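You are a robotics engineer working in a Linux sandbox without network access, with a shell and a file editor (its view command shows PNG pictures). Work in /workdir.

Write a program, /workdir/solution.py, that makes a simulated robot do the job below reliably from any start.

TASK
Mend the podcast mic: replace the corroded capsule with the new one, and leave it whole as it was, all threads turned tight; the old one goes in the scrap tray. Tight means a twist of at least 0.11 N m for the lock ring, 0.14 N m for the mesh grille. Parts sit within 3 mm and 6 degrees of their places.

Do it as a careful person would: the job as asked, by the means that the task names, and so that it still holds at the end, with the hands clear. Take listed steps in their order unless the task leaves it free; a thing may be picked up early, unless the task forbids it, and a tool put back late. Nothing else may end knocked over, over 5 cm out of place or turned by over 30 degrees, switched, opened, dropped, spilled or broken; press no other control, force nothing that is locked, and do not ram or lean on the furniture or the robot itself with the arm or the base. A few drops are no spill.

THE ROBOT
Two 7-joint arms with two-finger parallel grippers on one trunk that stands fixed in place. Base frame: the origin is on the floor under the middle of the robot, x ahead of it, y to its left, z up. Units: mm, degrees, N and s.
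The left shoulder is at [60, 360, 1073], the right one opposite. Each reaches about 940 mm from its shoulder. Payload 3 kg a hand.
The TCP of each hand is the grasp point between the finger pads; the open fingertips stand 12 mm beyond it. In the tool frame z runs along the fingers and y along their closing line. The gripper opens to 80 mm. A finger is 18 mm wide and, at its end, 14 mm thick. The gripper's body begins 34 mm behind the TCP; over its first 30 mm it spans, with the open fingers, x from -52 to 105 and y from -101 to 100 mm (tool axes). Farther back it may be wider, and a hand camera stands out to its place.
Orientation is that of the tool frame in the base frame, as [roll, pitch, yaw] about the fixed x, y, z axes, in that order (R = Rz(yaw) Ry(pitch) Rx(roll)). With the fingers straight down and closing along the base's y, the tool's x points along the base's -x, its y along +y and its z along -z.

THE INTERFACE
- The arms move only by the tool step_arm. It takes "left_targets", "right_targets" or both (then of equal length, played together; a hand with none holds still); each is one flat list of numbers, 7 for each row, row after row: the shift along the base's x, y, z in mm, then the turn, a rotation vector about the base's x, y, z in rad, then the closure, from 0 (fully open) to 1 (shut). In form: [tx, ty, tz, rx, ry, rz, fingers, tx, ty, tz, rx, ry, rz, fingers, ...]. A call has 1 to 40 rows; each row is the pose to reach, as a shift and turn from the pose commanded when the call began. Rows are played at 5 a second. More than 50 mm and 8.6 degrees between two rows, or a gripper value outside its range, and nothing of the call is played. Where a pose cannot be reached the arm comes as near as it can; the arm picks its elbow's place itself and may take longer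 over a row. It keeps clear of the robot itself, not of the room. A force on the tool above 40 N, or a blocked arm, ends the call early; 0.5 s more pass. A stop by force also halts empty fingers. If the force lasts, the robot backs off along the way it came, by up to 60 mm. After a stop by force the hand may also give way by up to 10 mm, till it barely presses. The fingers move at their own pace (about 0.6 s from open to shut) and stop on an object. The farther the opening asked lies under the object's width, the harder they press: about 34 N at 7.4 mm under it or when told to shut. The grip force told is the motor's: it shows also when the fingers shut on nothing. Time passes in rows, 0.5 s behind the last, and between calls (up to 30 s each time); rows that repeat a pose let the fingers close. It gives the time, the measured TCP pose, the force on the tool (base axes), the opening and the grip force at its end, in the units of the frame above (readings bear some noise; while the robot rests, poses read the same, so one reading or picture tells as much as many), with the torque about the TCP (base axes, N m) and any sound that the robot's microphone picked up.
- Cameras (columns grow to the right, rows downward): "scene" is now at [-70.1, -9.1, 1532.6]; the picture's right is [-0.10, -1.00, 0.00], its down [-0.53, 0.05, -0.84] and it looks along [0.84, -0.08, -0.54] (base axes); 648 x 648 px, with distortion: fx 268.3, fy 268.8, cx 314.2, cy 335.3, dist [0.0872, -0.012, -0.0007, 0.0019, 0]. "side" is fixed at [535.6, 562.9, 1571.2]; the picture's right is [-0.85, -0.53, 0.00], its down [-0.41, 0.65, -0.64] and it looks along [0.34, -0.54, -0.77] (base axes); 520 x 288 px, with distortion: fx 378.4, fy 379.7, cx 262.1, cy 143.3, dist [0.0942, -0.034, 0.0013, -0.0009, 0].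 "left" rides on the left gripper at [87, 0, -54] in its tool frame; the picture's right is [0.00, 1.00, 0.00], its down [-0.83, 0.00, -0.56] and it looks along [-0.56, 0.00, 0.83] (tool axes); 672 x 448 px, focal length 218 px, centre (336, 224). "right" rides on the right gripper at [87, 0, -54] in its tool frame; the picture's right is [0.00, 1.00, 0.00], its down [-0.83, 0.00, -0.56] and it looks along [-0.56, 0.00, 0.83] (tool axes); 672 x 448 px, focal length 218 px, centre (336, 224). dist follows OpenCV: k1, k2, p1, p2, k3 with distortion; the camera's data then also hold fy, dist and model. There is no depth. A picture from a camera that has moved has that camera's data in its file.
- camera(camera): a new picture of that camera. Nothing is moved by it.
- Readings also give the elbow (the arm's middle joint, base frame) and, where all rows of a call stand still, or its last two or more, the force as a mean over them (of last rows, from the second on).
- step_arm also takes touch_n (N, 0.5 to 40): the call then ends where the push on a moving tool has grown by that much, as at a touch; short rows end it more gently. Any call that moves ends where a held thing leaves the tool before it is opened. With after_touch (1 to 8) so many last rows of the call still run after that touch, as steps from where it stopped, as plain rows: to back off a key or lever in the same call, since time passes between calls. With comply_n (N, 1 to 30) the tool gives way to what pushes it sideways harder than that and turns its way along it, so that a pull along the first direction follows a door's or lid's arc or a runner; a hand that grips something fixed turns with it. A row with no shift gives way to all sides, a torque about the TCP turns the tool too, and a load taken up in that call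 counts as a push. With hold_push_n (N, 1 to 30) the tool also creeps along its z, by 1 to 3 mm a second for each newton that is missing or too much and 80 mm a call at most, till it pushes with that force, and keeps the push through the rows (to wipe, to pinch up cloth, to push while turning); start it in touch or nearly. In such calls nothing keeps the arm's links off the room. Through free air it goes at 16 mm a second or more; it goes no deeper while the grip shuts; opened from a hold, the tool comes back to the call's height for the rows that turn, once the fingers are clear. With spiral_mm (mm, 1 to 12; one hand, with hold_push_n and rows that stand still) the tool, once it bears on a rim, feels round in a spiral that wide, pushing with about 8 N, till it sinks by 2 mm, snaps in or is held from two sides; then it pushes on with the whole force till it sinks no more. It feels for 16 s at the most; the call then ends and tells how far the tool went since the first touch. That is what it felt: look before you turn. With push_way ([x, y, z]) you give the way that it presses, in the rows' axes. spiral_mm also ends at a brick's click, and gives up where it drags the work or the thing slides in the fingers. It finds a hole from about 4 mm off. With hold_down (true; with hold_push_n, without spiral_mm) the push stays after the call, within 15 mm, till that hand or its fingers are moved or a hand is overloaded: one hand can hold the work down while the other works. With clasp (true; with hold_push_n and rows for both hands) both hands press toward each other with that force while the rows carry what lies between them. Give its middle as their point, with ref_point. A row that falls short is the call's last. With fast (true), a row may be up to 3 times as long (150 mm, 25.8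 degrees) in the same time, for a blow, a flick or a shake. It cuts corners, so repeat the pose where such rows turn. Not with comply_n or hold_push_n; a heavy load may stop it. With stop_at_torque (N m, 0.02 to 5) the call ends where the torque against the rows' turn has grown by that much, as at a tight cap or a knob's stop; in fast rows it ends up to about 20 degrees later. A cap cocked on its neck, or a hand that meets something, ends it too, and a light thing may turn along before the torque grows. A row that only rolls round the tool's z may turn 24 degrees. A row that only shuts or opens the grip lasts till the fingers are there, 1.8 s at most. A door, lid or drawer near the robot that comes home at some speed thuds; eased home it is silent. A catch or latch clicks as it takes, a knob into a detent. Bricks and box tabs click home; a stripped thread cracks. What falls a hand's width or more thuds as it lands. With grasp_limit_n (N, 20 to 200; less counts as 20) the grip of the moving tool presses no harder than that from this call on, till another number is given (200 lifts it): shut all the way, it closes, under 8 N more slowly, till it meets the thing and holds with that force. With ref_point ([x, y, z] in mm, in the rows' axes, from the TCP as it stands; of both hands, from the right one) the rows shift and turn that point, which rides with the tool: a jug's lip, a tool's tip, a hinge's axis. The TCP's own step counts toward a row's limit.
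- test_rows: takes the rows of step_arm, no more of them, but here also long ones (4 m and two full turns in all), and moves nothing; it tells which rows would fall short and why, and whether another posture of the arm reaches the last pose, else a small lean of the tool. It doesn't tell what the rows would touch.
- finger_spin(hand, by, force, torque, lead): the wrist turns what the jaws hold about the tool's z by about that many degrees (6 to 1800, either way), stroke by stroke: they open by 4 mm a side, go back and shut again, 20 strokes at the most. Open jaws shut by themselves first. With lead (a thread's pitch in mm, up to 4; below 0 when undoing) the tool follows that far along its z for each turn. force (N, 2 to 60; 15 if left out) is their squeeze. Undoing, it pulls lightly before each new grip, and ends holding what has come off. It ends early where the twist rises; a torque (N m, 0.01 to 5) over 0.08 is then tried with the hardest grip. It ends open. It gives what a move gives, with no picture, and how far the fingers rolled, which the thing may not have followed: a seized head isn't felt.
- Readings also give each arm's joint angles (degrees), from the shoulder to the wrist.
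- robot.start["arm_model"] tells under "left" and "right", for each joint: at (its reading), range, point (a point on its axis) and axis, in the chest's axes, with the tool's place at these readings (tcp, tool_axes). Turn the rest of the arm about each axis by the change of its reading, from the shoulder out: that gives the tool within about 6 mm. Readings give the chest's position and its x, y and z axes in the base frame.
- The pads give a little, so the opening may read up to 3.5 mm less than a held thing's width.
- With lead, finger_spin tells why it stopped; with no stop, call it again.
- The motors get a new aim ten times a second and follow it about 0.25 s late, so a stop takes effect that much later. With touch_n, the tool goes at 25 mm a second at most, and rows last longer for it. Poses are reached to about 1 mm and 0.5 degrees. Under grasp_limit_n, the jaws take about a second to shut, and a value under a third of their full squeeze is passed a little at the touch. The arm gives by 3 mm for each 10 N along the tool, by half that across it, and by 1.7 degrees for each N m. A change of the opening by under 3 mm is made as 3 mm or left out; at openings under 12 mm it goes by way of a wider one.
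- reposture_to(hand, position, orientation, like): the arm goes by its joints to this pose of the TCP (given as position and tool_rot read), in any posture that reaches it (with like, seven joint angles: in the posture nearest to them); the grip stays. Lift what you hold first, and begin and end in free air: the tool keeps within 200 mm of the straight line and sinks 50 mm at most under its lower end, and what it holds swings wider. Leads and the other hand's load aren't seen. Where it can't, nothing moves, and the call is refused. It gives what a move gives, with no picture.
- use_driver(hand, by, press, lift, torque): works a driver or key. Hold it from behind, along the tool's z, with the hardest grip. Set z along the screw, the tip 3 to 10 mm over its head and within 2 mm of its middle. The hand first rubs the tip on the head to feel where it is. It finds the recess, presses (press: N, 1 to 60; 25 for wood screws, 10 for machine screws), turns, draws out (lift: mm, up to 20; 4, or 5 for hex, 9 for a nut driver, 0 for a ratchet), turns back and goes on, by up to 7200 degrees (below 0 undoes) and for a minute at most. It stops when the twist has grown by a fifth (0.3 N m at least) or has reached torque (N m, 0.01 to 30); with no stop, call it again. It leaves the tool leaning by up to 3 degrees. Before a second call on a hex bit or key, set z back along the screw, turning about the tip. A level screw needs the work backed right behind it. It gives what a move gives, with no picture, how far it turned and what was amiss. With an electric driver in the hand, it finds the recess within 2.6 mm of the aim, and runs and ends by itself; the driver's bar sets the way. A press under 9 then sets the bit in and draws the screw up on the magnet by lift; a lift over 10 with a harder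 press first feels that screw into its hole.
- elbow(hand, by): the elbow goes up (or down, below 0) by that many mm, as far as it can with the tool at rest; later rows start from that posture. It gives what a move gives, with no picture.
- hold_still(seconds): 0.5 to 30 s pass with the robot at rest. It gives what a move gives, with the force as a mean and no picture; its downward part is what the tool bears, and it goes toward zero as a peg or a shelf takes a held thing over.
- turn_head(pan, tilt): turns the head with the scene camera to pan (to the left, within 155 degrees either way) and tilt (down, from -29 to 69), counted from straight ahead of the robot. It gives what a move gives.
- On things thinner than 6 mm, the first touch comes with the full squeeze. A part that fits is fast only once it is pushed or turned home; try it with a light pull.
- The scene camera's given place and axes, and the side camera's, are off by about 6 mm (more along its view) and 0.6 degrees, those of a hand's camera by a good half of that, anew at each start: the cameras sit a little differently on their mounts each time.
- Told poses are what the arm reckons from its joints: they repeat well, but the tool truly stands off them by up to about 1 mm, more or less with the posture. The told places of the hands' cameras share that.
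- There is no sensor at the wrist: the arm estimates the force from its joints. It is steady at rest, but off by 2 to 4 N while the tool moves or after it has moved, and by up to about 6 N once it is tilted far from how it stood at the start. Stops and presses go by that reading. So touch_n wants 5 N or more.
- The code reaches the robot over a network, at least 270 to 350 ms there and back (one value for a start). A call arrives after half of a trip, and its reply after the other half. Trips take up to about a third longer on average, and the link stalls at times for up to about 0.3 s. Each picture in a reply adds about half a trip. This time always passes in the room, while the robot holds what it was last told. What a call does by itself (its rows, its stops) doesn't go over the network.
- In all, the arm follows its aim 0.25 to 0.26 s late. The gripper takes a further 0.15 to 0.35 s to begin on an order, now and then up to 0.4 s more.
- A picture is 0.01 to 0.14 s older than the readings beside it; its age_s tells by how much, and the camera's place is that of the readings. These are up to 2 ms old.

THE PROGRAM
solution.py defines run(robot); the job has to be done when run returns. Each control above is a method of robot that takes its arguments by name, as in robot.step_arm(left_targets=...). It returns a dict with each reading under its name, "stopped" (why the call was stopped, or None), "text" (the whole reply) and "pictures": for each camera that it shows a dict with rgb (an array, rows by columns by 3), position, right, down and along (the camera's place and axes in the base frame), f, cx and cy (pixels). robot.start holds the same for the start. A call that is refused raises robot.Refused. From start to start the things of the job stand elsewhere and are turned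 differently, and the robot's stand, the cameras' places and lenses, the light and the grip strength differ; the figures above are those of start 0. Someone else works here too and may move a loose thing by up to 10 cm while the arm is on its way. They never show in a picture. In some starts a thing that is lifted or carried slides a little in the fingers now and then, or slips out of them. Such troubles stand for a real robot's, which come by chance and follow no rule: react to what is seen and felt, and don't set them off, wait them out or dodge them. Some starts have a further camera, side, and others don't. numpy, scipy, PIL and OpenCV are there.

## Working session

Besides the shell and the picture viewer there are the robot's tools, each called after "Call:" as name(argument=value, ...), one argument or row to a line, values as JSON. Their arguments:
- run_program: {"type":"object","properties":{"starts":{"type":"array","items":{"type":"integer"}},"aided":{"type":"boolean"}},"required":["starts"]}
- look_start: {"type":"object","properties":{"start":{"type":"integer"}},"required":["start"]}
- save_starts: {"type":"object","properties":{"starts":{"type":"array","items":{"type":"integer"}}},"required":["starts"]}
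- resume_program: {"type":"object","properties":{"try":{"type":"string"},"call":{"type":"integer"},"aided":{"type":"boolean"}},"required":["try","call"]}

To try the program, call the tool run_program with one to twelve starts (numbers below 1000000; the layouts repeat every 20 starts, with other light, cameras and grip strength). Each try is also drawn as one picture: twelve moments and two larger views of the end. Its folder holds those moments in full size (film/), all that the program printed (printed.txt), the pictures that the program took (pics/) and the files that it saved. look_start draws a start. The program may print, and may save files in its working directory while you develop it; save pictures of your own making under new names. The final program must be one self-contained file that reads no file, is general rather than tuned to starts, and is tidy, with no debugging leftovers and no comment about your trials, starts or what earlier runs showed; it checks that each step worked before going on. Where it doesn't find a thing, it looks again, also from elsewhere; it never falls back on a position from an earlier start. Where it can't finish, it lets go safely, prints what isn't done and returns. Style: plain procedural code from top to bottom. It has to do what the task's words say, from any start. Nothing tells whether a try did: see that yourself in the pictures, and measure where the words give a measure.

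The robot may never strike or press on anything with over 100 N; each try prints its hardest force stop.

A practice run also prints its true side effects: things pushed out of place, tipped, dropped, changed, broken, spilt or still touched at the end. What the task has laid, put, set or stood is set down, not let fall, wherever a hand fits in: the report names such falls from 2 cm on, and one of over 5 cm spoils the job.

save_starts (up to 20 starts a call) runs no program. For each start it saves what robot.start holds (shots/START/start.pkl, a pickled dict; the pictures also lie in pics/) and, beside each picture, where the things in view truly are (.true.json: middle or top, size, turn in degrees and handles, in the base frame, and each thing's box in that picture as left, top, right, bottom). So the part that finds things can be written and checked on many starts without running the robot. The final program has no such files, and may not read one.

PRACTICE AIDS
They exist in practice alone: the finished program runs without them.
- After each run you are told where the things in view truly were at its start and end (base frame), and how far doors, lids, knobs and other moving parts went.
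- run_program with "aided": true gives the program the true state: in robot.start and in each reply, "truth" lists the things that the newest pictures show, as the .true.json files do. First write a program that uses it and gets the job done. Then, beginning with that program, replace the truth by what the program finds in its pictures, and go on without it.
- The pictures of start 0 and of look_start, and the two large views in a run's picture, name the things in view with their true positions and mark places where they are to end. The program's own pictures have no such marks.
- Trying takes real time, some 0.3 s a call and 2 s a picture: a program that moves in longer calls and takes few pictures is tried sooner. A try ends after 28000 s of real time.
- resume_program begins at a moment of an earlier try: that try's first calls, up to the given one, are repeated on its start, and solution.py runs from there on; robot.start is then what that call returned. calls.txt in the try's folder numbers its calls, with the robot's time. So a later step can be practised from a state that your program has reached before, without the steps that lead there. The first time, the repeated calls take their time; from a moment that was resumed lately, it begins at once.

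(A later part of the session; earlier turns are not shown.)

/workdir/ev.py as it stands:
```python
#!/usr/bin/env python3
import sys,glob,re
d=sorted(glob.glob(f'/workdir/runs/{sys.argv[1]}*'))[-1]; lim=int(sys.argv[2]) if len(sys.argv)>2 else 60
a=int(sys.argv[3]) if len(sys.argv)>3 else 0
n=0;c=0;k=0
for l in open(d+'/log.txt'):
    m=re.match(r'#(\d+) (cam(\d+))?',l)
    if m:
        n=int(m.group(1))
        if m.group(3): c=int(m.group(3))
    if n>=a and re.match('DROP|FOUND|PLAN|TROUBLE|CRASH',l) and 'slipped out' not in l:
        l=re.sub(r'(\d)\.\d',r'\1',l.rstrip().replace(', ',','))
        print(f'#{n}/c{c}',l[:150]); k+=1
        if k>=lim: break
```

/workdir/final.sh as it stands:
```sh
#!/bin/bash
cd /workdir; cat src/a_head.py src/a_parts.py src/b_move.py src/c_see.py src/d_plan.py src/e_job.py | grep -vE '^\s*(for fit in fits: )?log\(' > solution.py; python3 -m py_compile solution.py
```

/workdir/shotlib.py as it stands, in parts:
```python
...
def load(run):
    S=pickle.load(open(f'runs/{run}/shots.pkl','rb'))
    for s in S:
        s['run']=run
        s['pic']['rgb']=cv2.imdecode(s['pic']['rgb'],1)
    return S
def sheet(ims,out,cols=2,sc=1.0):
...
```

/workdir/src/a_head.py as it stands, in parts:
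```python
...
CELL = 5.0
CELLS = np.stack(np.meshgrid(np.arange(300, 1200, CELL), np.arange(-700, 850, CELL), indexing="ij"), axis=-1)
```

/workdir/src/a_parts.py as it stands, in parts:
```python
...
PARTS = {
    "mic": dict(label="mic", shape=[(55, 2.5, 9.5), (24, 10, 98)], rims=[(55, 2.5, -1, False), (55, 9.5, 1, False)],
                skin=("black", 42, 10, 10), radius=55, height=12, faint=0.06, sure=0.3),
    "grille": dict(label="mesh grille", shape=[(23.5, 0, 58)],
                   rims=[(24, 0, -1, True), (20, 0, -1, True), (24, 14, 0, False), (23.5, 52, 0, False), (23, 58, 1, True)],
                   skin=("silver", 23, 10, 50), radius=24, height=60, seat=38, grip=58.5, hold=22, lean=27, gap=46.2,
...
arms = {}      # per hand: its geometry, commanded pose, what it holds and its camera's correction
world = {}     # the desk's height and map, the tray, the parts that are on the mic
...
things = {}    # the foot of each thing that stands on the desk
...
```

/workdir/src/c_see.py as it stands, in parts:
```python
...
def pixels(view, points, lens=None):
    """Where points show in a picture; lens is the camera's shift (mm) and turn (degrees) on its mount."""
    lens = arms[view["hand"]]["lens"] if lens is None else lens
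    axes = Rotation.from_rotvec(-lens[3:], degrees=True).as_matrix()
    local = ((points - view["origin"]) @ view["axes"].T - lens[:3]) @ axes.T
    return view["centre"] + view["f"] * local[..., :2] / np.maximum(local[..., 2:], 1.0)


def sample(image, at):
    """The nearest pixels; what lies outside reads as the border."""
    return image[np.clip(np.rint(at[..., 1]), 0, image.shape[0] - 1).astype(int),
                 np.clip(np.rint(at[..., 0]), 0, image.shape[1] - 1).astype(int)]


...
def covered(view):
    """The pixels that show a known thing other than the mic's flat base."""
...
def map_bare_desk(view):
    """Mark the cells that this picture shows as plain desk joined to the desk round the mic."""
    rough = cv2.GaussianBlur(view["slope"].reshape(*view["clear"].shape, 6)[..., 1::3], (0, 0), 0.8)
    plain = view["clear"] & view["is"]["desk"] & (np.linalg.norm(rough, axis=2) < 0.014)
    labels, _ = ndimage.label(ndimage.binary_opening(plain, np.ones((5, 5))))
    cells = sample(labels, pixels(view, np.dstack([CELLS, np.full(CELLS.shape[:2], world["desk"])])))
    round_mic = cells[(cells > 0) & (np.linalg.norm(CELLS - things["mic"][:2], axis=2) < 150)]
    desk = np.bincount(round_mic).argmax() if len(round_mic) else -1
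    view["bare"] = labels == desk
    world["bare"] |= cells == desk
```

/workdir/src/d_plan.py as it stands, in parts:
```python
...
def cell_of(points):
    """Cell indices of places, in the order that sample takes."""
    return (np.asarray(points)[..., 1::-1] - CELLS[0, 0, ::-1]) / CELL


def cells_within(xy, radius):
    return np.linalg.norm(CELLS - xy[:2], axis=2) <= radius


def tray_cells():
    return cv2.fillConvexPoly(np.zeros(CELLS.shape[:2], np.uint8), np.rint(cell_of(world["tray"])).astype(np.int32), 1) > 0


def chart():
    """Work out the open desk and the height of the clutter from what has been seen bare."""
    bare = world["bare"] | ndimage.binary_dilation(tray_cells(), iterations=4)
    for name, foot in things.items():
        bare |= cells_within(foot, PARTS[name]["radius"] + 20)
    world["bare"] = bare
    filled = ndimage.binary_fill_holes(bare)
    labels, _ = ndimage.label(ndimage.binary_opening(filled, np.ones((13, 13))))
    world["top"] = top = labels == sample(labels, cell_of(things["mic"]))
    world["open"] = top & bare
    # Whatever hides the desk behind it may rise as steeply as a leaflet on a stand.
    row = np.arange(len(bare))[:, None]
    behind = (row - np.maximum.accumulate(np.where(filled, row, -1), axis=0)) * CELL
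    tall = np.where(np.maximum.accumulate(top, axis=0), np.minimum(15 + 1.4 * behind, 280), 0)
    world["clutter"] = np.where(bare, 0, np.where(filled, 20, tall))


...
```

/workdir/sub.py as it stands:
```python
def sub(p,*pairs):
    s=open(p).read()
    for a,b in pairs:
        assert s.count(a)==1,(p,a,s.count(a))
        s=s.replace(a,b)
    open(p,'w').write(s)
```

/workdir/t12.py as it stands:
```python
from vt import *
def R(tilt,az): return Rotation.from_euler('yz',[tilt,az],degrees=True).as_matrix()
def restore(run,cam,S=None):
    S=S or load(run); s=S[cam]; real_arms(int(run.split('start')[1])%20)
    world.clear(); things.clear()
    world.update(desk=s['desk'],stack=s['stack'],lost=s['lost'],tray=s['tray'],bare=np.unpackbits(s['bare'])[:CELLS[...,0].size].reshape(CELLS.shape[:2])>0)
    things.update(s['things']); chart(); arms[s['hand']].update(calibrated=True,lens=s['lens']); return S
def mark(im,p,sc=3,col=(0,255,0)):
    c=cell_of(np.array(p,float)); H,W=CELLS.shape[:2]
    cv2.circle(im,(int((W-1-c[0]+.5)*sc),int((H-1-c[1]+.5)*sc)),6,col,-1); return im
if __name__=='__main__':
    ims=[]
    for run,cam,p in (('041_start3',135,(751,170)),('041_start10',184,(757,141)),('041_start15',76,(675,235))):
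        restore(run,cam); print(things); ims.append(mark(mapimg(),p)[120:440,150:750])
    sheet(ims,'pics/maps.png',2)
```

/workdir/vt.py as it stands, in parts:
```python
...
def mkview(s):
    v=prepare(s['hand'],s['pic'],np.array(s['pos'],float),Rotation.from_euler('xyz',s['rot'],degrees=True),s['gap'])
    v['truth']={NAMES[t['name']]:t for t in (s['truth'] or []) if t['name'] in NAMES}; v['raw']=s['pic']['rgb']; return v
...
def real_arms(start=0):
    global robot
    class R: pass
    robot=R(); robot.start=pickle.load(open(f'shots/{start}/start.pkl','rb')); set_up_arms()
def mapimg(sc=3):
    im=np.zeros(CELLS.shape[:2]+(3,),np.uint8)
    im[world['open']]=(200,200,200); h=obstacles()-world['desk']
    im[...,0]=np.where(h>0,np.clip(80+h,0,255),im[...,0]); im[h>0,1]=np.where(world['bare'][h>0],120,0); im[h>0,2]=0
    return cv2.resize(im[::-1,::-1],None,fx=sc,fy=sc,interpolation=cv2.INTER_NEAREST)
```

Call:
run_program(
  starts=[2,5,7,17],
  aided=true,
)

```text
start 2: the program ran to its end; ended at 1931 s after 808 calls; force stops 0; side effects: none; picture: runs/045_start2/film.png
truly, at the start (base frame, mm): podcast mic middle [759.0, 85.0, 768.0], turned -73.0 degrees; new capsule middle [884.0, 78.0, 757.0], turned 177.0 degrees; pop liner middle [759.0, 85.0, 816.0], turned -73.0 degrees; lock ring middle [759.0, 85.0, 795.0], turned -73.0 degrees; mesh grille middle [759.0, 85.0, 808.0], turned -73.0 degrees; pod scrap top [810.0, -80.0, 744.0], turned -90.0 degrees; pink keycap middle [700.0, 412.0, 746.0], turned -90.0 degrees; cream keycap middle [675.0, 460.0, 746.0], turned -90.0 degrees; pink keycap middle [725.0, 460.0, 746.0], turned -90.0 degrees; cream keycap middle [750.0, 412.0, 746.0], turned -90.0 degrees; black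 knob middle [670.0, 565.0, 748.0], turned -90.0 degrees; scrap tray middle [810.0, -80.0, 754.0], turned -90.0 degrees; cream keycap middle [775.0, 460.0, 746.0], turned -90.0 degrees; cream keycap middle [800.0, 412.0, 746.0], turned -90.0 degrees; black knob middle [670.0, 620.0, 748.0], turned -90.0 degrees; teal keycap middle [825.0, 460.0, 746.0], turned -90.0 degrees
truly, at the end (base frame, mm): podcast mic middle [759.0, 84.0, 768.0], turned -73.0 degrees; new capsule middle [704.0, 324.0, 753.0], turned -171.0 degrees; pop liner middle [645.0, 5.0, 754.0], turned -65.0 degrees; lock ring middle [812.0, 265.0, 747.0], turned -59.0 degrees; mesh grille middle [645.0, 166.0, 770.0], turned -43.0 degrees; corroded capsule middle [807.0, -81.0, 761.0], turned -98.0 degrees; pod scrap top [810.0, -80.0, 744.0], turned -90.0 degrees; cream keycap middle [675.0, 460.0, 746.0], turned -90.0 degrees; black knob middle [670.0, 565.0, 748.0], turned -90.0 degrees; pink keycap middle [700.0, 412.0, 746.0], turned -90.0 degrees; pink keycap middle [725.0, 460.0, 746.0], turned -90.0 degrees; black knob middle [670.0, 620.0, 748.0], turned -90.0 degrees; cream keycap middle [750.0, 412.0, 746.0], turned -90.0 degrees; cream keycap middle [775.0, 460.0, 746.0], turned -90.0 degrees; cream keycap middle [800.0, 412.0, 746.0], turned -90.0 degrees
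Setback: the mesh grille slipped out of the fingers
Setback: the pop liner slipped out of the fingers
Setback: the lock ring slipped out of the fingers
Setback: the new capsule slipped out of the fingers
Setback: the new capsule slipped out of the fingers
Setback: the new capsule slipped out of the fingers
Setback: the new capsule slipped out of the fingers
Not done: the new capsule is not fitted; the lock ring is not fitted; the pop liner is not fitted; the mesh grille is not fitted

start 5: the program ran to its end; ended at 1244 s after 391 calls; force stops 0; side effects: none; picture: runs/045_start5/film.png
truly, at the start (base frame, mm): podcast mic middle [731.0, 110.0, 768.0], turned -45.0 degrees; new capsule middle [810.0, 275.0, 757.0], turned 118.0 degrees; pop liner middle [731.0, 110.0, 816.0], turned -45.0 degrees; lock ring middle [731.0, 110.0, 795.0], turned -45.0 degrees; mesh grille middle [731.0, 110.0, 808.0], turned -45.0 degrees; pod scrap top [810.0, -80.0, 744.0], turned -90.0 degrees; scrap tray middle [810.0, -80.0, 754.0], turned -90.0 degrees; cream keycap middle [675.0, 460.0, 746.0], turned -90.0 degrees; pink keycap middle [700.0, 412.0, 746.0], turned -90.0 degrees; pink keycap middle [725.0, 460.0, 746.0], turned -90.0 degrees; cream keycap middle [750.0, 412.0, 746.0], turned -90.0 degrees; black knob middle [670.0, 565.0, 748.0], turned -90.0 degrees
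truly, at the end (base frame, mm): podcast mic middle [731.0, 111.0, 768.0], turned -50.0 degrees; new capsule middle [731.0, 111.0, 803.0], turned 98.0 degrees; pop liner middle [731.0, 111.0, 816.0], turned -45.0 degrees; lock ring middle [731.0, 111.0, 795.0], turned -42.0 degrees; mesh grille middle [731.0, 111.0, 808.0], turned -21.0 degrees; corroded capsule middle [768.0, -99.0, 761.0], turned -29.0 degrees; pod scrap top [808.0, -80.0, 744.0], turned -90.0 degrees; cream keycap middle [675.0, 460.0, 746.0], turned -90.0 degrees; black knob middle [670.0, 565.0, 748.0], turned -90.0 degrees; pink keycap middle [700.0, 412.0, 746.0], turned -90.0 degrees; pink keycap middle [725.0, 460.0, 746.0], turned -90.0 degrees; black knob middle [670.0, 620.0, 748.0], turned -90.0 degrees; cream keycap middle [750.0, 412.0, 746.0], turned -90.0 degrees; cream keycap middle [775.0, 460.0, 746.0], turned -90.0 degrees
Setback: the mesh grille slipped out of the fingers
Setback: the pop liner slipped out of the fingers
Setback: the corroded capsule slipped out of the fingers
Setback: the lock ring slipped out of the fingers
The mic is mended.

start 7: the program ran to its end; ended at 1322 s after 441 calls; force stops 0; side effects: none; picture: runs/045_start7/film.png
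truly, at the start (base frame, mm): podcast mic middle [809.0, -107.0, 768.0], turned -126.0 degrees; new capsule middle [807.0, 79.0, 757.0], turned -21.0 degrees; pop liner middle [809.0, -107.0, 816.0], turned -126.0 degrees; mesh grille middle [809.0, -107.0, 808.0], turned -126.0 degrees; pod scrap top [810.0, -280.0, 744.0], turned -90.0 degrees; cream keycap middle [675.0, 260.0, 746.0], turned -90.0 degrees; pink keycap middle [700.0, 212.0, 746.0], turned -90.0 degrees; pink keycap middle [725.0, 260.0, 746.0], turned -90.0 degrees; black knob middle [670.0, 365.0, 748.0], turned -90.0 degrees; cream keycap middle [750.0, 212.0, 746.0], turned -90.0 degrees; cream keycap middle [775.0, 260.0, 746.0], turned -90.0 degrees; black knob middle [670.0, 420.0, 748.0], turned -90.0 degrees; cream keycap middle [800.0, 212.0, 746.0], turned -90.0 degrees; scrap tray middle [810.0, -280.0, 754.0], turned -90.0 degrees; teal keycap middle [825.0, 260.0, 746.0], turned -90.0 degrees
truly, at the end (base frame, mm): podcast mic middle [809.0, -106.0, 768.0], turned -134.0 degrees; new capsule middle [809.0, -106.0, 803.0], turned -52.0 degrees; pop liner middle [810.0, -105.0, 816.0], turned -124.0 degrees; lock ring middle [809.0, -106.0, 795.0], turned 175.0 degrees; mesh grille middle [809.0, -106.0, 808.0], turned -102.0 degrees; corroded capsule middle [809.0, -278.0, 761.0], turned -137.0 degrees; pod scrap top [811.0, -280.0, 744.0], turned -90.0 degrees; black knob middle [670.0, 420.0, 748.0], turned -90.0 degrees; black knob middle [670.0, 365.0, 748.0], turned -90.0 degrees; cream keycap middle [675.0, 260.0, 746.0], turned -90.0 degrees; keypad base middle [760.0, 465.0, 757.0], turned -90.0 degrees; pink keycap middle [725.0, 260.0, 746.0], turned -90.0 degrees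; pink keycap middle [700.0, 212.0, 746.0], turned -90.0 degrees
Setback: the mesh grille slipped out of the fingers
Setback: the pop liner slipped out of the fingers
Setback: the lock ring slipped out of the fingers
Setback: the new capsule slipped out of the fingers
The mic is mended.

start 17: the program ran to its end; ended at 10106 s after 3148 calls; force stops 35, the hardest at 61 N; side effects: pod capsule old on the floor; pod capsule old was dropped, not set down; picture: runs/045_start17/film.png
truly, at the start (base frame, mm): podcast mic middle [686.0, 106.0, 768.0], turned -84.0 degrees; new capsule middle [791.0, 111.0, 757.0], turned 54.0 degrees; pop liner middle [686.0, 106.0, 816.0], turned -84.0 degrees; lock ring middle [686.0, 106.0, 795.0], turned -84.0 degrees; mesh grille middle [686.0, 106.0, 808.0], turned -84.0 degrees; pod scrap top [810.0, -80.0, 744.0], turned -90.0 degrees; scrap tray middle [810.0, -80.0, 754.0], turned -90.0 degrees; pink keycap middle [700.0, 412.0, 746.0], turned -90.0 degrees; cream keycap middle [675.0, 460.0, 746.0], turned -90.0 degrees; pink keycap middle [725.0, 460.0, 746.0], turned -90.0 degrees; cream keycap middle [750.0, 412.0, 746.0], turned -90.0 degrees; black knob middle [670.0, 565.0, 748.0], turned -90.0 degrees
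truly, at the end (base frame, mm): podcast mic middle [684.0, 105.0, 768.0], turned -83.0 degrees; new capsule middle [791.0, 111.0, 757.0], turned 54.0 degrees; pop liner middle [684.0, 245.0, 754.0], turned -109.0 degrees; lock ring middle [615.0, 373.0, 747.0], turned 62.0 degrees; mesh grille middle [634.0, -26.0, 770.0], turned -84.0 degrees; corroded capsule middle [620.0, -303.0, 13.0], turned 72.0 degrees; pod scrap top [810.0, -80.0, 744.0], turned -90.0 degrees; cream keycap middle [675.0, 460.0, 746.0], turned -90.0 degrees; black knob middle [670.0, 565.0, 748.0], turned -90.0 degrees; pink keycap middle [700.0, 412.0, 746.0], turned -90.0 degrees; pink keycap middle [725.0, 460.0, 746.0], turned -90.0 degrees; black knob middle [670.0, 620.0, 748.0], turned -90.0 degrees; cream keycap middle [750.0, 412.0, 746.0], turned -90.0 degrees; cream keycap middle [775.0, 460.0, 746.0], turned -90.0 degrees; cream keycap middle [800.0, 412.0, 746.0], turned -90.0 degrees
d pose is now the measured one
Setback: the right arm was stopped on its way: stopped in row 4 (right hand): the force on the tool passed its limit at 59 N (the readings are from after the stop); the commanded pose is now the measured one
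Setback: the right arm was stopped on its way: stopped in row 12 (right hand): the force on the tool passed its limit at 53 N (the readings are from after the stop); the commanded pose is now the measured one
Setback: the right arm was stopped on its way: stopped in row 2 (right hand): the force on the tool passed its limit at 40 N (the readings are from after the stop); the commanded pose is now the measured one
Setback: the right arm was stopped on its way: stopped in row 11 (right hand): the force on the tool passed its limit at 40 N (the readings are from after the stop); the commanded pose is now the measured one
Setback: the right arm was stopped on its way: stopped in row 4 (right hand): the force on the tool passed its limit at 56 N (the readings are from after the stop); the commanded pose is now the measured one
Setback: the right arm was stopped on its way: stopped in row 11 (right hand): the force on the tool passed its limit at 60 N (the readings are from after the stop); the commanded pose is now the measured one
Setback: the right arm was stopped on its way: stopped in row 4 (right hand): the force on the tool passed its limit at 52 N (the readings are from after the stop); the commanded pose is now the measured one
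Setback: the right arm was stopped on its way: stopped in row 11 (right hand): the force on the tool passed its limit at 59 N (the readings are from after the stop); the commanded pose is now the measured one
Setback: the right arm was stopped on its way: stopped in row 4 (right hand): the force on the tool passed its limit at 57 N (the readings are from after the stop); the commanded pose is now the measured one
Setback: the right arm was stopped on its way: stopped in row 12 (right hand): the force on the tool passed its limit at 57 N (the readings are from after the stop); the commanded pose is now the measured one
Setback: the right arm was stopped on its way: stopped in row 4 (right hand): the force on the tool passed its limit at 56 N (the readings are from after the stop); the commanded pose is now the measured one
Not done: the corroded capsule is not in the scrap tray; the new capsule is not fitted; the lock ring is not fitted; the pop liner is not fitted; the mesh grille is not fitted
```

```bash
cd /workdir; ./ev.py 045_start2 40 400; echo; ./ev.py 045_start17 26
```

```text
#400/c99 PLAN left [737,305,752,-4,0] 21 [725,305,754,-94,6]
#431/c107 FOUND new [725,310,752] 96 -94 48 true [726,311,753] 97
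#443/c107 PLAN left [725,303,752,-94,0] 21 [725,315,754,-3,6]
#475/c115 FOUND new [721,315,752] 94 -2 52 true [721,315,753] 97
#483/c115 PLAN left [729,314,752,-2,0] 21 [725,315,754,-93,6]
#508/c123 FOUND new [727,320,752] 97 -55 48 true [727,321,753] 97
#518/c123 PLAN left [731,314,752,-55,0] 21 [725,315,754,-3,6]
#549/c131 FOUND new [719,315,753] 95 -3 48 true [719,316,753] 97
#557/c131 PLAN left [727,315,752,-3,0] 21 [715,315,754,-93,6]
#589/c139 FOUND new [715,317,752] 95 -94 50 true [715,318,753] 97
#603/c139 PLAN left [714,309,752,-94,0] 21 [715,315,754,-3,6]
#634/c147 FOUND new [709,314,752] 95 -4 48 true [709,315,753] 97
#642/c147 PLAN left [717,314,752,-4,0] 21 [705,315,754,-94,6]
#673/c155 FOUND new [705,321,752] 96 -94 50 true [705,322,753] 97
#685/c155 PLAN left [704,313,752,-94,0] 21 [705,315,754,-4,6]
#716/c163 FOUND new [699,317,753] 94 -4 49 true [699,318,753] 97
#724/c163 PLAN left [707,316,752,-4,0] 21 [695,315,754,-94,6]
#755/c171 FOUND new [698,320,752] 96 -95 48 true [699,321,753] 97
#768/c171 PLAN left [698,312,752,-95,0] 21 [695,315,754,-4,6]
#793/c179 FOUND new [696,323,753] 97 -30 49 true [696,324,753] 97
#796/c179 PLAN left [703,319,752,-30,0] 21 [695,315,754,-94,6]

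#47/c14 FOUND new [790,110,757] 1 -12 51 true [791,111,757] 0
#67/c17 DROP grille 8 12 ['travel','carry','put_aside'] [686,105,895]
#86/c25 FOUND grille [686,105,811] 1 96 55 true [686,105,811] 0
#142/c36 DROP ring 2 10 ['carry','put_aside','advance'] [714,135,858]
#162/c44 FOUND ring [764,192,747] 177 69 69 true [684,106,811] 1
#175/c44 PLAN left [764,192,755,-5,27] 35 [595,355,760,-120,-57]
#208/c52 FOUND ring [592,362,758] 90 60 45 true [593,363,758] 90
#211/c52 PLAN left [593,363,758,-119,27] 35 [615,375,754,-103,-54]
#245/c60 FOUND ring [614,372,747] 0 59 65 true [615,373,747] 0
#275/c67 DROP old 5 15 ['carry','scrap','advance'] [733,30,825]
#294/c75 FOUND old [777,14,753] 98 -19 50 true [777,14,753] 97
#297/c75 PLAN right [777,14,760,70,15] 34 [655,-175,760,-72,0]
#328/c83 FOUND old [650,-164,753] 97 -159 60 true [650,-165,753] 97
#331/c83 PLAN right [642,-167,755,20,27] 21 [645,-215,766,103,-60]
#363/c91 FOUND old [525,89,734] 122 -179 33 true [620,-303,13] 97
#371/c95 FOUND old [526,11,734] 130 -178 13 true [620,-303,13] 97
#388/c103 FOUND old [528,-103,722] 98 -85 15 true [620,-303,13] 97
#396/c107 FOUND old [529,-141,720] 95 89 19 true [620,-303,13] 97
#413/c115 FOUND old [525,45,734] 125 177 29 true [620,-303,13] 97
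#421/c119 FOUND old [526,75,734] 125 177 27 true [620,-303,13] 97
#424/c119 TROUBLE the right arm was stopped on its way: stopped in row 13 (right hand): the force on the tool passed its limit at 58 N (the readings are from af
#443/c127 FOUND old [859,-108,762] 91 79 20 true [620,-303,13] 97
#451/c131 FOUND old [533,-93,737] 90 92 10 true [620,-303,13] 97
#469/c139 FOUND old [525,120,733] 124 179 26 true [620,-303,13] 97
#478/c143 FOUND old [529,-123,719] 92 -89 15 true [620,-303,13] 97
#495/c151 FOUND old [526,47,734] 124 177 28 true [620,-303,13] 97
```

```bash
cd /workdir; ./LL 045_start2 'test' 432 443 | cut -c1-140;  ./LL 045_start2 'test' 476 483| cut -c1-140; ./ev.py 045_start2 14 300 | head -8; grep -B4 -A1 "TROUBLE the new" runs/045_start2/log.txt | cut -c1-210 | sed -n 8,22p; echo;  ./LL 045_start17 '^#[0-9]+ [0-9]' 332 346 | cut -c1-150; grep -E "^#(41[0-9]|42[0-4]) [0-9]" runs/045_start17/log.txt | cut -c1-170
```

```text
#432 test left hand would fall short: row 6,7,8,9,10,11,12,13,14,15,16 (row 6: joint 7 at its end (1 is at the
#433 test left hand would fall short: row 6,7,8,9,10,11,12,13,14,15,16 (row 6: joint 7 at its end (1 is at the
#434 test every row is in reach
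#435 test left hand would fall short: row 38,39,40 (row 38: joint 7 at its end (1 is at the shoulder); short by 0.0 mm
#436 test left hand would fall short: row 37,38,39,40 (row 37: joint 7 at its end (1 is at the shoulder); short by 0.
#437 test left hand would fall short: row 21,22,23,24,25,26,27,28,29,30,31,32,33,34,35,36 (row 21: joint
#438 test left hand would fall short: row 38,39,40 (row 38: joint 7 at its end (1 is at the shoulder); short by 1.0 mm
#439 test left hand would fall short: row 21,22,23,24,25,26,27,28,29,30,31,32,33,34,35 (row 21: joint 7 at
#440 test left hand would fall short: row 22,23,24,25,26,27,28,29,30,31,32,33,34,35 (row 22: joint 7 at its
#441 test left hand would fall short: row 39,40 (row 39: joint 7 at its end (1 is at the shoulder); short by 0.0 mm and
#442 test left hand would fall short: row 23,24,25,26,27,28,29,30,31,32,33 (row 23: joint 7 at its end (1 is a
#443 test every row is in reach
#476 test left hand would fall short: row 6,7,8,9,10,11,12,13,14,15,16 (row 6: joint 7 at its end (1 is at the
#477 test left hand would fall short: row 6,7,8,9,10,11,12,13,14,15,16 (row 6: joint 7 at its end (1 is at the
#478 test left hand would fall short: row 6,7,8,9,10,11,12,13,14,15,16 (row 6: joint 7 at its end (1 is at the
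#479 test left hand would fall short: row 6,7,8,9,10,11,12,13,14,15,16 (row 6: joint 7 at its end (1 is at the
#480 test left hand would fall short: row 6,7,8,9,10,11,12,13,14,15,16 (row 6: joint 7 at its end (1 is at the
#481 test every row is in reach
#482 test left hand would fall short: row 24,25,26,27,28,29,30,31,32,33 (row 24: joint 7 at its end (1 is at th
#483 test every row is in reach
#312/c83 FOUND new [728,282,753] 96 -3 51 true [728,283,753] 97
#318/c83 PLAN left [736,281,752,-3,0] 21 [725,285,754,-96,6]
#349/c91 FOUND new [730,290,752] 96 -98 47 true [730,291,753] 97
#361/c91 PLAN left [729,282,752,-98,0] 21 [735,305,754,-4,6]
#392/c99 FOUND new [729,305,752] 95 -4 51 true [729,306,753] 97
#400/c99 PLAN left [737,305,752,-4,0] 21 [725,305,754,-94,6]
#431/c107 FOUND new [725,310,752] 96 -94 48 true [726,311,753] 97
#443/c107 PLAN left [725,303,752,-94,0] 21 [725,315,754,-3,6]
#487 1266.7 lower<turn_up<recover l [729.0, 315.0, 752.7] [179.9, 0.1, 177.5] F [-1.7, 0.6, 1.7] Mz 0.2 gap 38.4 e1217 j -13 95 -9 {'touch_n': 7} 
#488 1268.2 grip<turn_up<recover l [729.1, 315.0, 752.7] [179.9, 0.1, 177.5] F [-1.5, 0.6, 1.8] Mz 0.2 gap 21.0 e1217 j -13 95 -9 {'grasp_limit_n': 30.0} 
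#489 1269.9 travel<turn_up<recover l [728.9, 314.8, 771.7] [179.9, 0.0, 177.5] F [-0.8, 0.6, -0.8] Mz -0.1 gap 21.0 e1230 j -14 96 -8  
#490 1272.8 travel<turn_up<recover l [726.9, 315.2, 776.9] [179.8, 3.8, 117.5] F [-1.8, 0.0, -0.5] Mz -0.0 gap 0.0 e1241 j 0 99 -63  ['STOP 9 (left hand): the held thing left the tool; M']
TROUBLE the new capsule slipped out of the fingers
#491 1274.7 recover l [726.9, 315.1, 776.8] [179.8, 3.8, 117.6] F [-1.8, 0.2, -0.7] Mz -0.0 gap 80.1 e1241 j 0 99 -63  
--
#772 1843.2 lower<turn_up<recover l [698.2, 312.7, 752.7] [179.9, -0.1, 84.5] F [-1.1, -0.7, 0.4] Mz 0.1 gap 38.4 e1233 j 18 103 -75 {'touch_n': 7} 
#773 1844.7 grip<turn_up<recover l [698.3, 312.8, 752.9] [179.9, -0.1, 84.5] F [-0.9, -0.6, 0.4] Mz 0.1 gap 20.7 e1233 j 18 103 -75 {'grasp_limit_n': 30.0} 
#774 1846.3 travel<turn_up<recover l [697.9, 312.5, 771.6] [179.9, -0.1, 84.5] F [-0.4, 0.1, -2.6] Mz 0.1 gap 20.7 e1245 j 19 104 -76  
#775 1849.9 travel<turn_up<recover l [697.1, 314.3, 777.1] [179.9, 5.2, 164.3] F [-0.7, 1.2, 0.2] Mz -0.0 gap 0.0 e1263 j 4 109 -9  ['STOP 12 (left hand): the held thing left the tool; M']
TROUBLE the new capsule slipped out of the fingers
#776 1851.7 recover l [696.8, 314.3, 777.0] [-180.0, 5.1, 164.3] F [-0.8, 1.1, -0.9] Mz -0.0 gap 80.1 e1263 j 4 109 -9  
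--
#800 1915.7 lower<turn_up<recover l [703.7, 319.5, 752.3] [-179.9, 0.0, 149.4] F [-0.1, 0.6, 1.3] Mz 0.1 gap 38.1 e1239 j 3 102 -24 {'touch_n': 7} 

#332 1036.6 travel<turn_up<recover r [643.4,-165.8,830] [-179.9,26.8,-158.7] F [0,0.3,-0.2] Mz 0.2 gap 80.0 e1304 j 2 128 10
#333 1039.0 turn_up<recover r [643.4,-166.9,829.9] [179.9,26.8,-158.9] F [-0.2,-0.5,-1.2] Mz 0.2 gap 38.0 e1304 j 2 128 10
#334 lower<turn_up r[643.4,-167.1,769.5] y-159 F[2.5,-0.5,0.3] M0.4 g38.0 
#335 lower<turn_up r[643.3,-166.9,755.8] y-159 F[2.4,0.5,0.1] M0.4 g38.0 
#336 grip<turn_up r[643.3,-167,755.8] y-159 F[2.3,0.5,0.2] M0.4 g25.6 
#337 1049.8 travel<turn_up<recover r [643.2,-167,784.2] [179.9,26.8,-158.9] F [1.1,0.4,-2.1] Mz 0.1 gap 25.6 e1275 j 0 126 10
#338 1054.0 travel<turn_up<recover r [645.4,-215.1,798.4] [179.9,-60.2,-75.9] F [1,-1.6,-0.5] Mz 0.2 gap 25.6 e1231 j 7 99 -33
#339 lower<set_dow r[645.4,-214.6,762.8] y-76 F[-0.8,-1,1.1] M0.3 g25.6 ["STOP 20t
#340 let_go<set_dow r[645.4,-214.6,762.8] y-76 F[-0.9,-0.7,0.8] M0.3 g39.6 ['heard: thud']
#341 let_go<set_dow r[645.3,-214.8,811.9] y-76 F[-0.4,-0.3,-0.2] M0.2 g39.6 ['heard: thud']
#342 1063.2 travel<turn_up<recover r [644.8,-215.3,916] [179.8,-59.8,-75.8] F [-0.3,-0.8,0.3] Mz 0.2 gap 39.6 e1297 j 7 104 -41
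#343 1065.8 travel<turn_up<recover r [645.5,-214.2,916.6] [-179.9,-0.2,-75.8] F [-0.5,-0.6,-0.1] Mz 0.1 gap 39.6 e1337 j 22 115 -82
#344 turn_up<recover r[645.5,-214.5,916.4] y-76 F[-0.5,-0.5,0.1] M0.1 g39.6 ['right hand out of reach,approached as far as the arm can: row 1']
#345 1068.5 recover r [645.5,-214.5,916.4] [180,-0.3,-75.8] F [-0.5,-0.5,0.2] Mz 0.1 gap 79.6 e1337 j 22 114 -82
#346 1069.6 travel<views_round<search r [645.4,-214.7,928.6] [-179.9,-0.3,-75.8] F [-0.2,0.5,-1.3] Mz -0.0 gap 79.6 e1340 j 23 114 -82
#410 1283.9 travel<views_round<search r [560.5, 3.1, 827.3] [-179.9, 0.1, -54.2] F [-0.3, -1.1, -0.7] Mz 0.2 gap 79.6 e1292 j 17 111 -79  
#412 1287.7 travel<views_round<search r [575.6, 68.4, 827.4] [179.9, 0.1, 30.8] F [0.5, -1.0, -1.0] Mz 0.2 gap 79.6 e1246 j 31 97 -153  
#414 1293.8 travel<views_round<search r [573.6, 101.5, 827.0] [179.9, 0.3, 32.8] F [-0.6, -1.2, -0.4] Mz 0.2 gap 79.6 e1230 j 31 91 -153  
#416 1297.6 travel<views_round<search r [561.8, 35.3, 828.0] [-180.0, -0.3, -52.4] F [1.3, 1.5, -0.1] Mz 0.0 gap 79.6 e1281 j 17 106 -78  
#418 1301.5 travel<views_round<search r [495.3, 40.0, 827.8] [-179.9, 0.0, -137.4] F [1.6, 0.7, -0.9] Mz 0.2 gap 79.6 e1311 j 2 118 1  
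#420 1305.3 travel<views_round<search r [495.4, 108.0, 827.4] [179.9, 0.1, 137.6] F [-0.7, -0.4, -1.8] Mz 0.1 gap 79.6 e1283 j -12 106 82  
#422 1311.1 travel<views_round<search r [494.5, 108.1, 929.1] [179.9, 0.1, 137.8] F [0.1, -0.1, 0.7] Mz 0.1 gap 79.6 e1324 j -16 106 83  
#423 1315.9 travel<views_round<search r [582.0, -176.3, 929.0] [179.9, -0.3, 112.0] F [-0.5, 0.2, -1.0] Mz 0.2 gap 79.6 e1363 j -27 125 80  
#424 1319.1 travel<views_round<search r [625.0, -316.4, 927.2] [179.6, 2.1, 103.7] F [0.3, 0.1, 0.5] Mz 0.2 gap 79.6 e1356 j -35 123 73  ['STOP 13 (right hand): the force
```

```bash
cd /workdir; cat > t17.py <<'E'
from t12 import *
S=restore('045_start17',83); im=mark(mapimg(),(645,-215)); im=mark(im,(655,-175),col=(0,0,255))[60:440,150:850]
ims=[im]+[cv2.resize(mkview(S[i])['raw'],(570,380)) for i in (1,77)]
cv2.imwrite('pics/m17.png',np.hstack(ims)[...,::-1])
E
python3 t17.py
```

```text
(no output)
```

View /workdir/pics/m17.png

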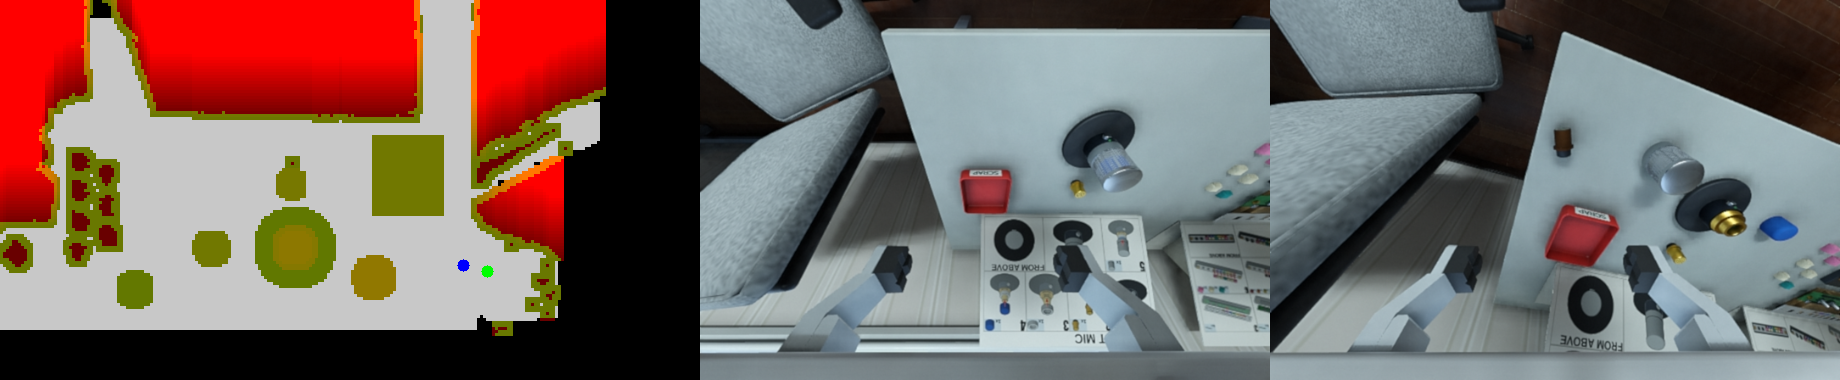

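```bash
cd /workdir; python3 - <<'E'
from sub import sub
sub('src/c_see.py',
('''    """Mark the cells that this picture shows as plain desk joined to the desk round the mic."""''',
 '''    """Count the cells that this picture shows, and those it shows as plain desk joined to the desk round the mic."""'''),
('''    cells = sample(labels, pixels(view, np.dstack([CELLS, np.full(CELLS.shape[:2], world["desk"])])))
''','''    at = pixels(view, np.dstack([CELLS, np.full(CELLS.shape[:2], world["desk"])]))
    cells = sample(labels, at)
'''),
('''    world["bare"] |= cells == desk
''','''    world["bare"] += cells == desk
    world["shown"] += sample(view["clear"] & ~covered(view), at)
'''))
sub('src/d_plan.py',
('''    bare = world["bare"] | ndimage.binary_dilation(tray_cells(), iterations=4)
    for name, foot in things.items():
        bare |= cells_within(foot, PARTS[name]["radius"] + 20)
    world["bare"] = bare
    filled = ndimage.binary_fill_holes(bare)
    labels, _ = ndimage.label(ndimage.binary_opening(filled, np.ones((13, 13))))
    world["top"] = top = labels == sample(labels, cell_of(things["mic"]))
    world["open"] = top & bare
    # Whatever hides the desk behind it may rise as steeply as a leaflet on a stand.
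    row = np.arange(len(bare))[:, None]
    behind = (row - np.maximum.accumulate(np.where(filled, row, -1), axis=0)) * CELL
    tall = np.where(np.maximum.accumulate(top, axis=0), np.minimum(15 + 1.4 * behind, 280), 0)
    world["clutter"] = np.where(bare, 0, np.where(filled, 20, tall))
''','''    world["stood"] |= ndimage.binary_dilation(tray_cells(), iterations=4)
    for name, foot in things.items():
        world["stood"] |= cells_within(foot, PARTS[name]["radius"] + 20)
    # One picture can take grey furniture beside the desk for desk, so its outline goes by many.
    agreed = ndimage.binary_fill_holes(world["stood"] | (world["bare"] > VOTE * world["shown"]))
    labels, _ = ndimage.label(ndimage.binary_opening(agreed, np.ones((13, 13))))
    world["top"] = top = labels == sample(labels, cell_of(things["mic"]))
    beside = ndimage.distance_transform_edt(~top) * CELL
    bare = (world["stood"] | (world["bare"] > 0)) & (beside < 20)
    filled = ndimage.binary_fill_holes(bare)
    world["open"] = top & bare
    # Whatever hides the desk behind it, or stands beside it, may rise as steeply as a leaflet on a stand.
    row = np.arange(len(bare))[:, None]
    behind = (row - np.maximum.accumulate(np.where(filled, row, -1), axis=0)) * CELL
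    tall = np.minimum(15 + 1.4 * np.where(np.maximum.accumulate(top, axis=0), behind, beside), 280)
    tall[:np.argmax(top.any(axis=1)) + 3] = 0
    world["clutter"] = np.where(bare, 0, np.where(filled, 20, tall))
'''))
E
cat > t18.py <<'E'
from t12 import *
import vt
ims=[]
for run,cam in (('045_start17',14),('045_start17',83),('041_start10',14),('041_start10',184),('044_start13',14),('044_start0',14),('045_start7',14),('045_start2',14),('044_start16',1)):
    S=load(run); real_arms(int(run.split('start')[1])%20); world.clear(); things.clear()
    z=np.zeros(CELLS.shape[:2],int); world.update(bare=z.copy(),shown=z.copy(),stood=z>0,lost={})
    for i,s in enumerate(S[:cam+1]):
        if not any(b in s['by'][:2] for b in ('survey','views_round','calibrate')): continue
        r=S[max(i,3)]; things.clear(); things.update(r['things']); world.update(desk=r['desk'],stack=r['stack'],tray=r['tray']); arms[s['hand']]['lens']=s['lens']
        map_bare_desk(mkview(s))
    vt.VOTE=float(sys.argv[1]); chart(); ims.append(mapimg(2)[70:290,60:600]); del S
sheet(ims,'pics/maps2.png',3)
E
python3 t18.py 0.5
```

```text
(no output)
```

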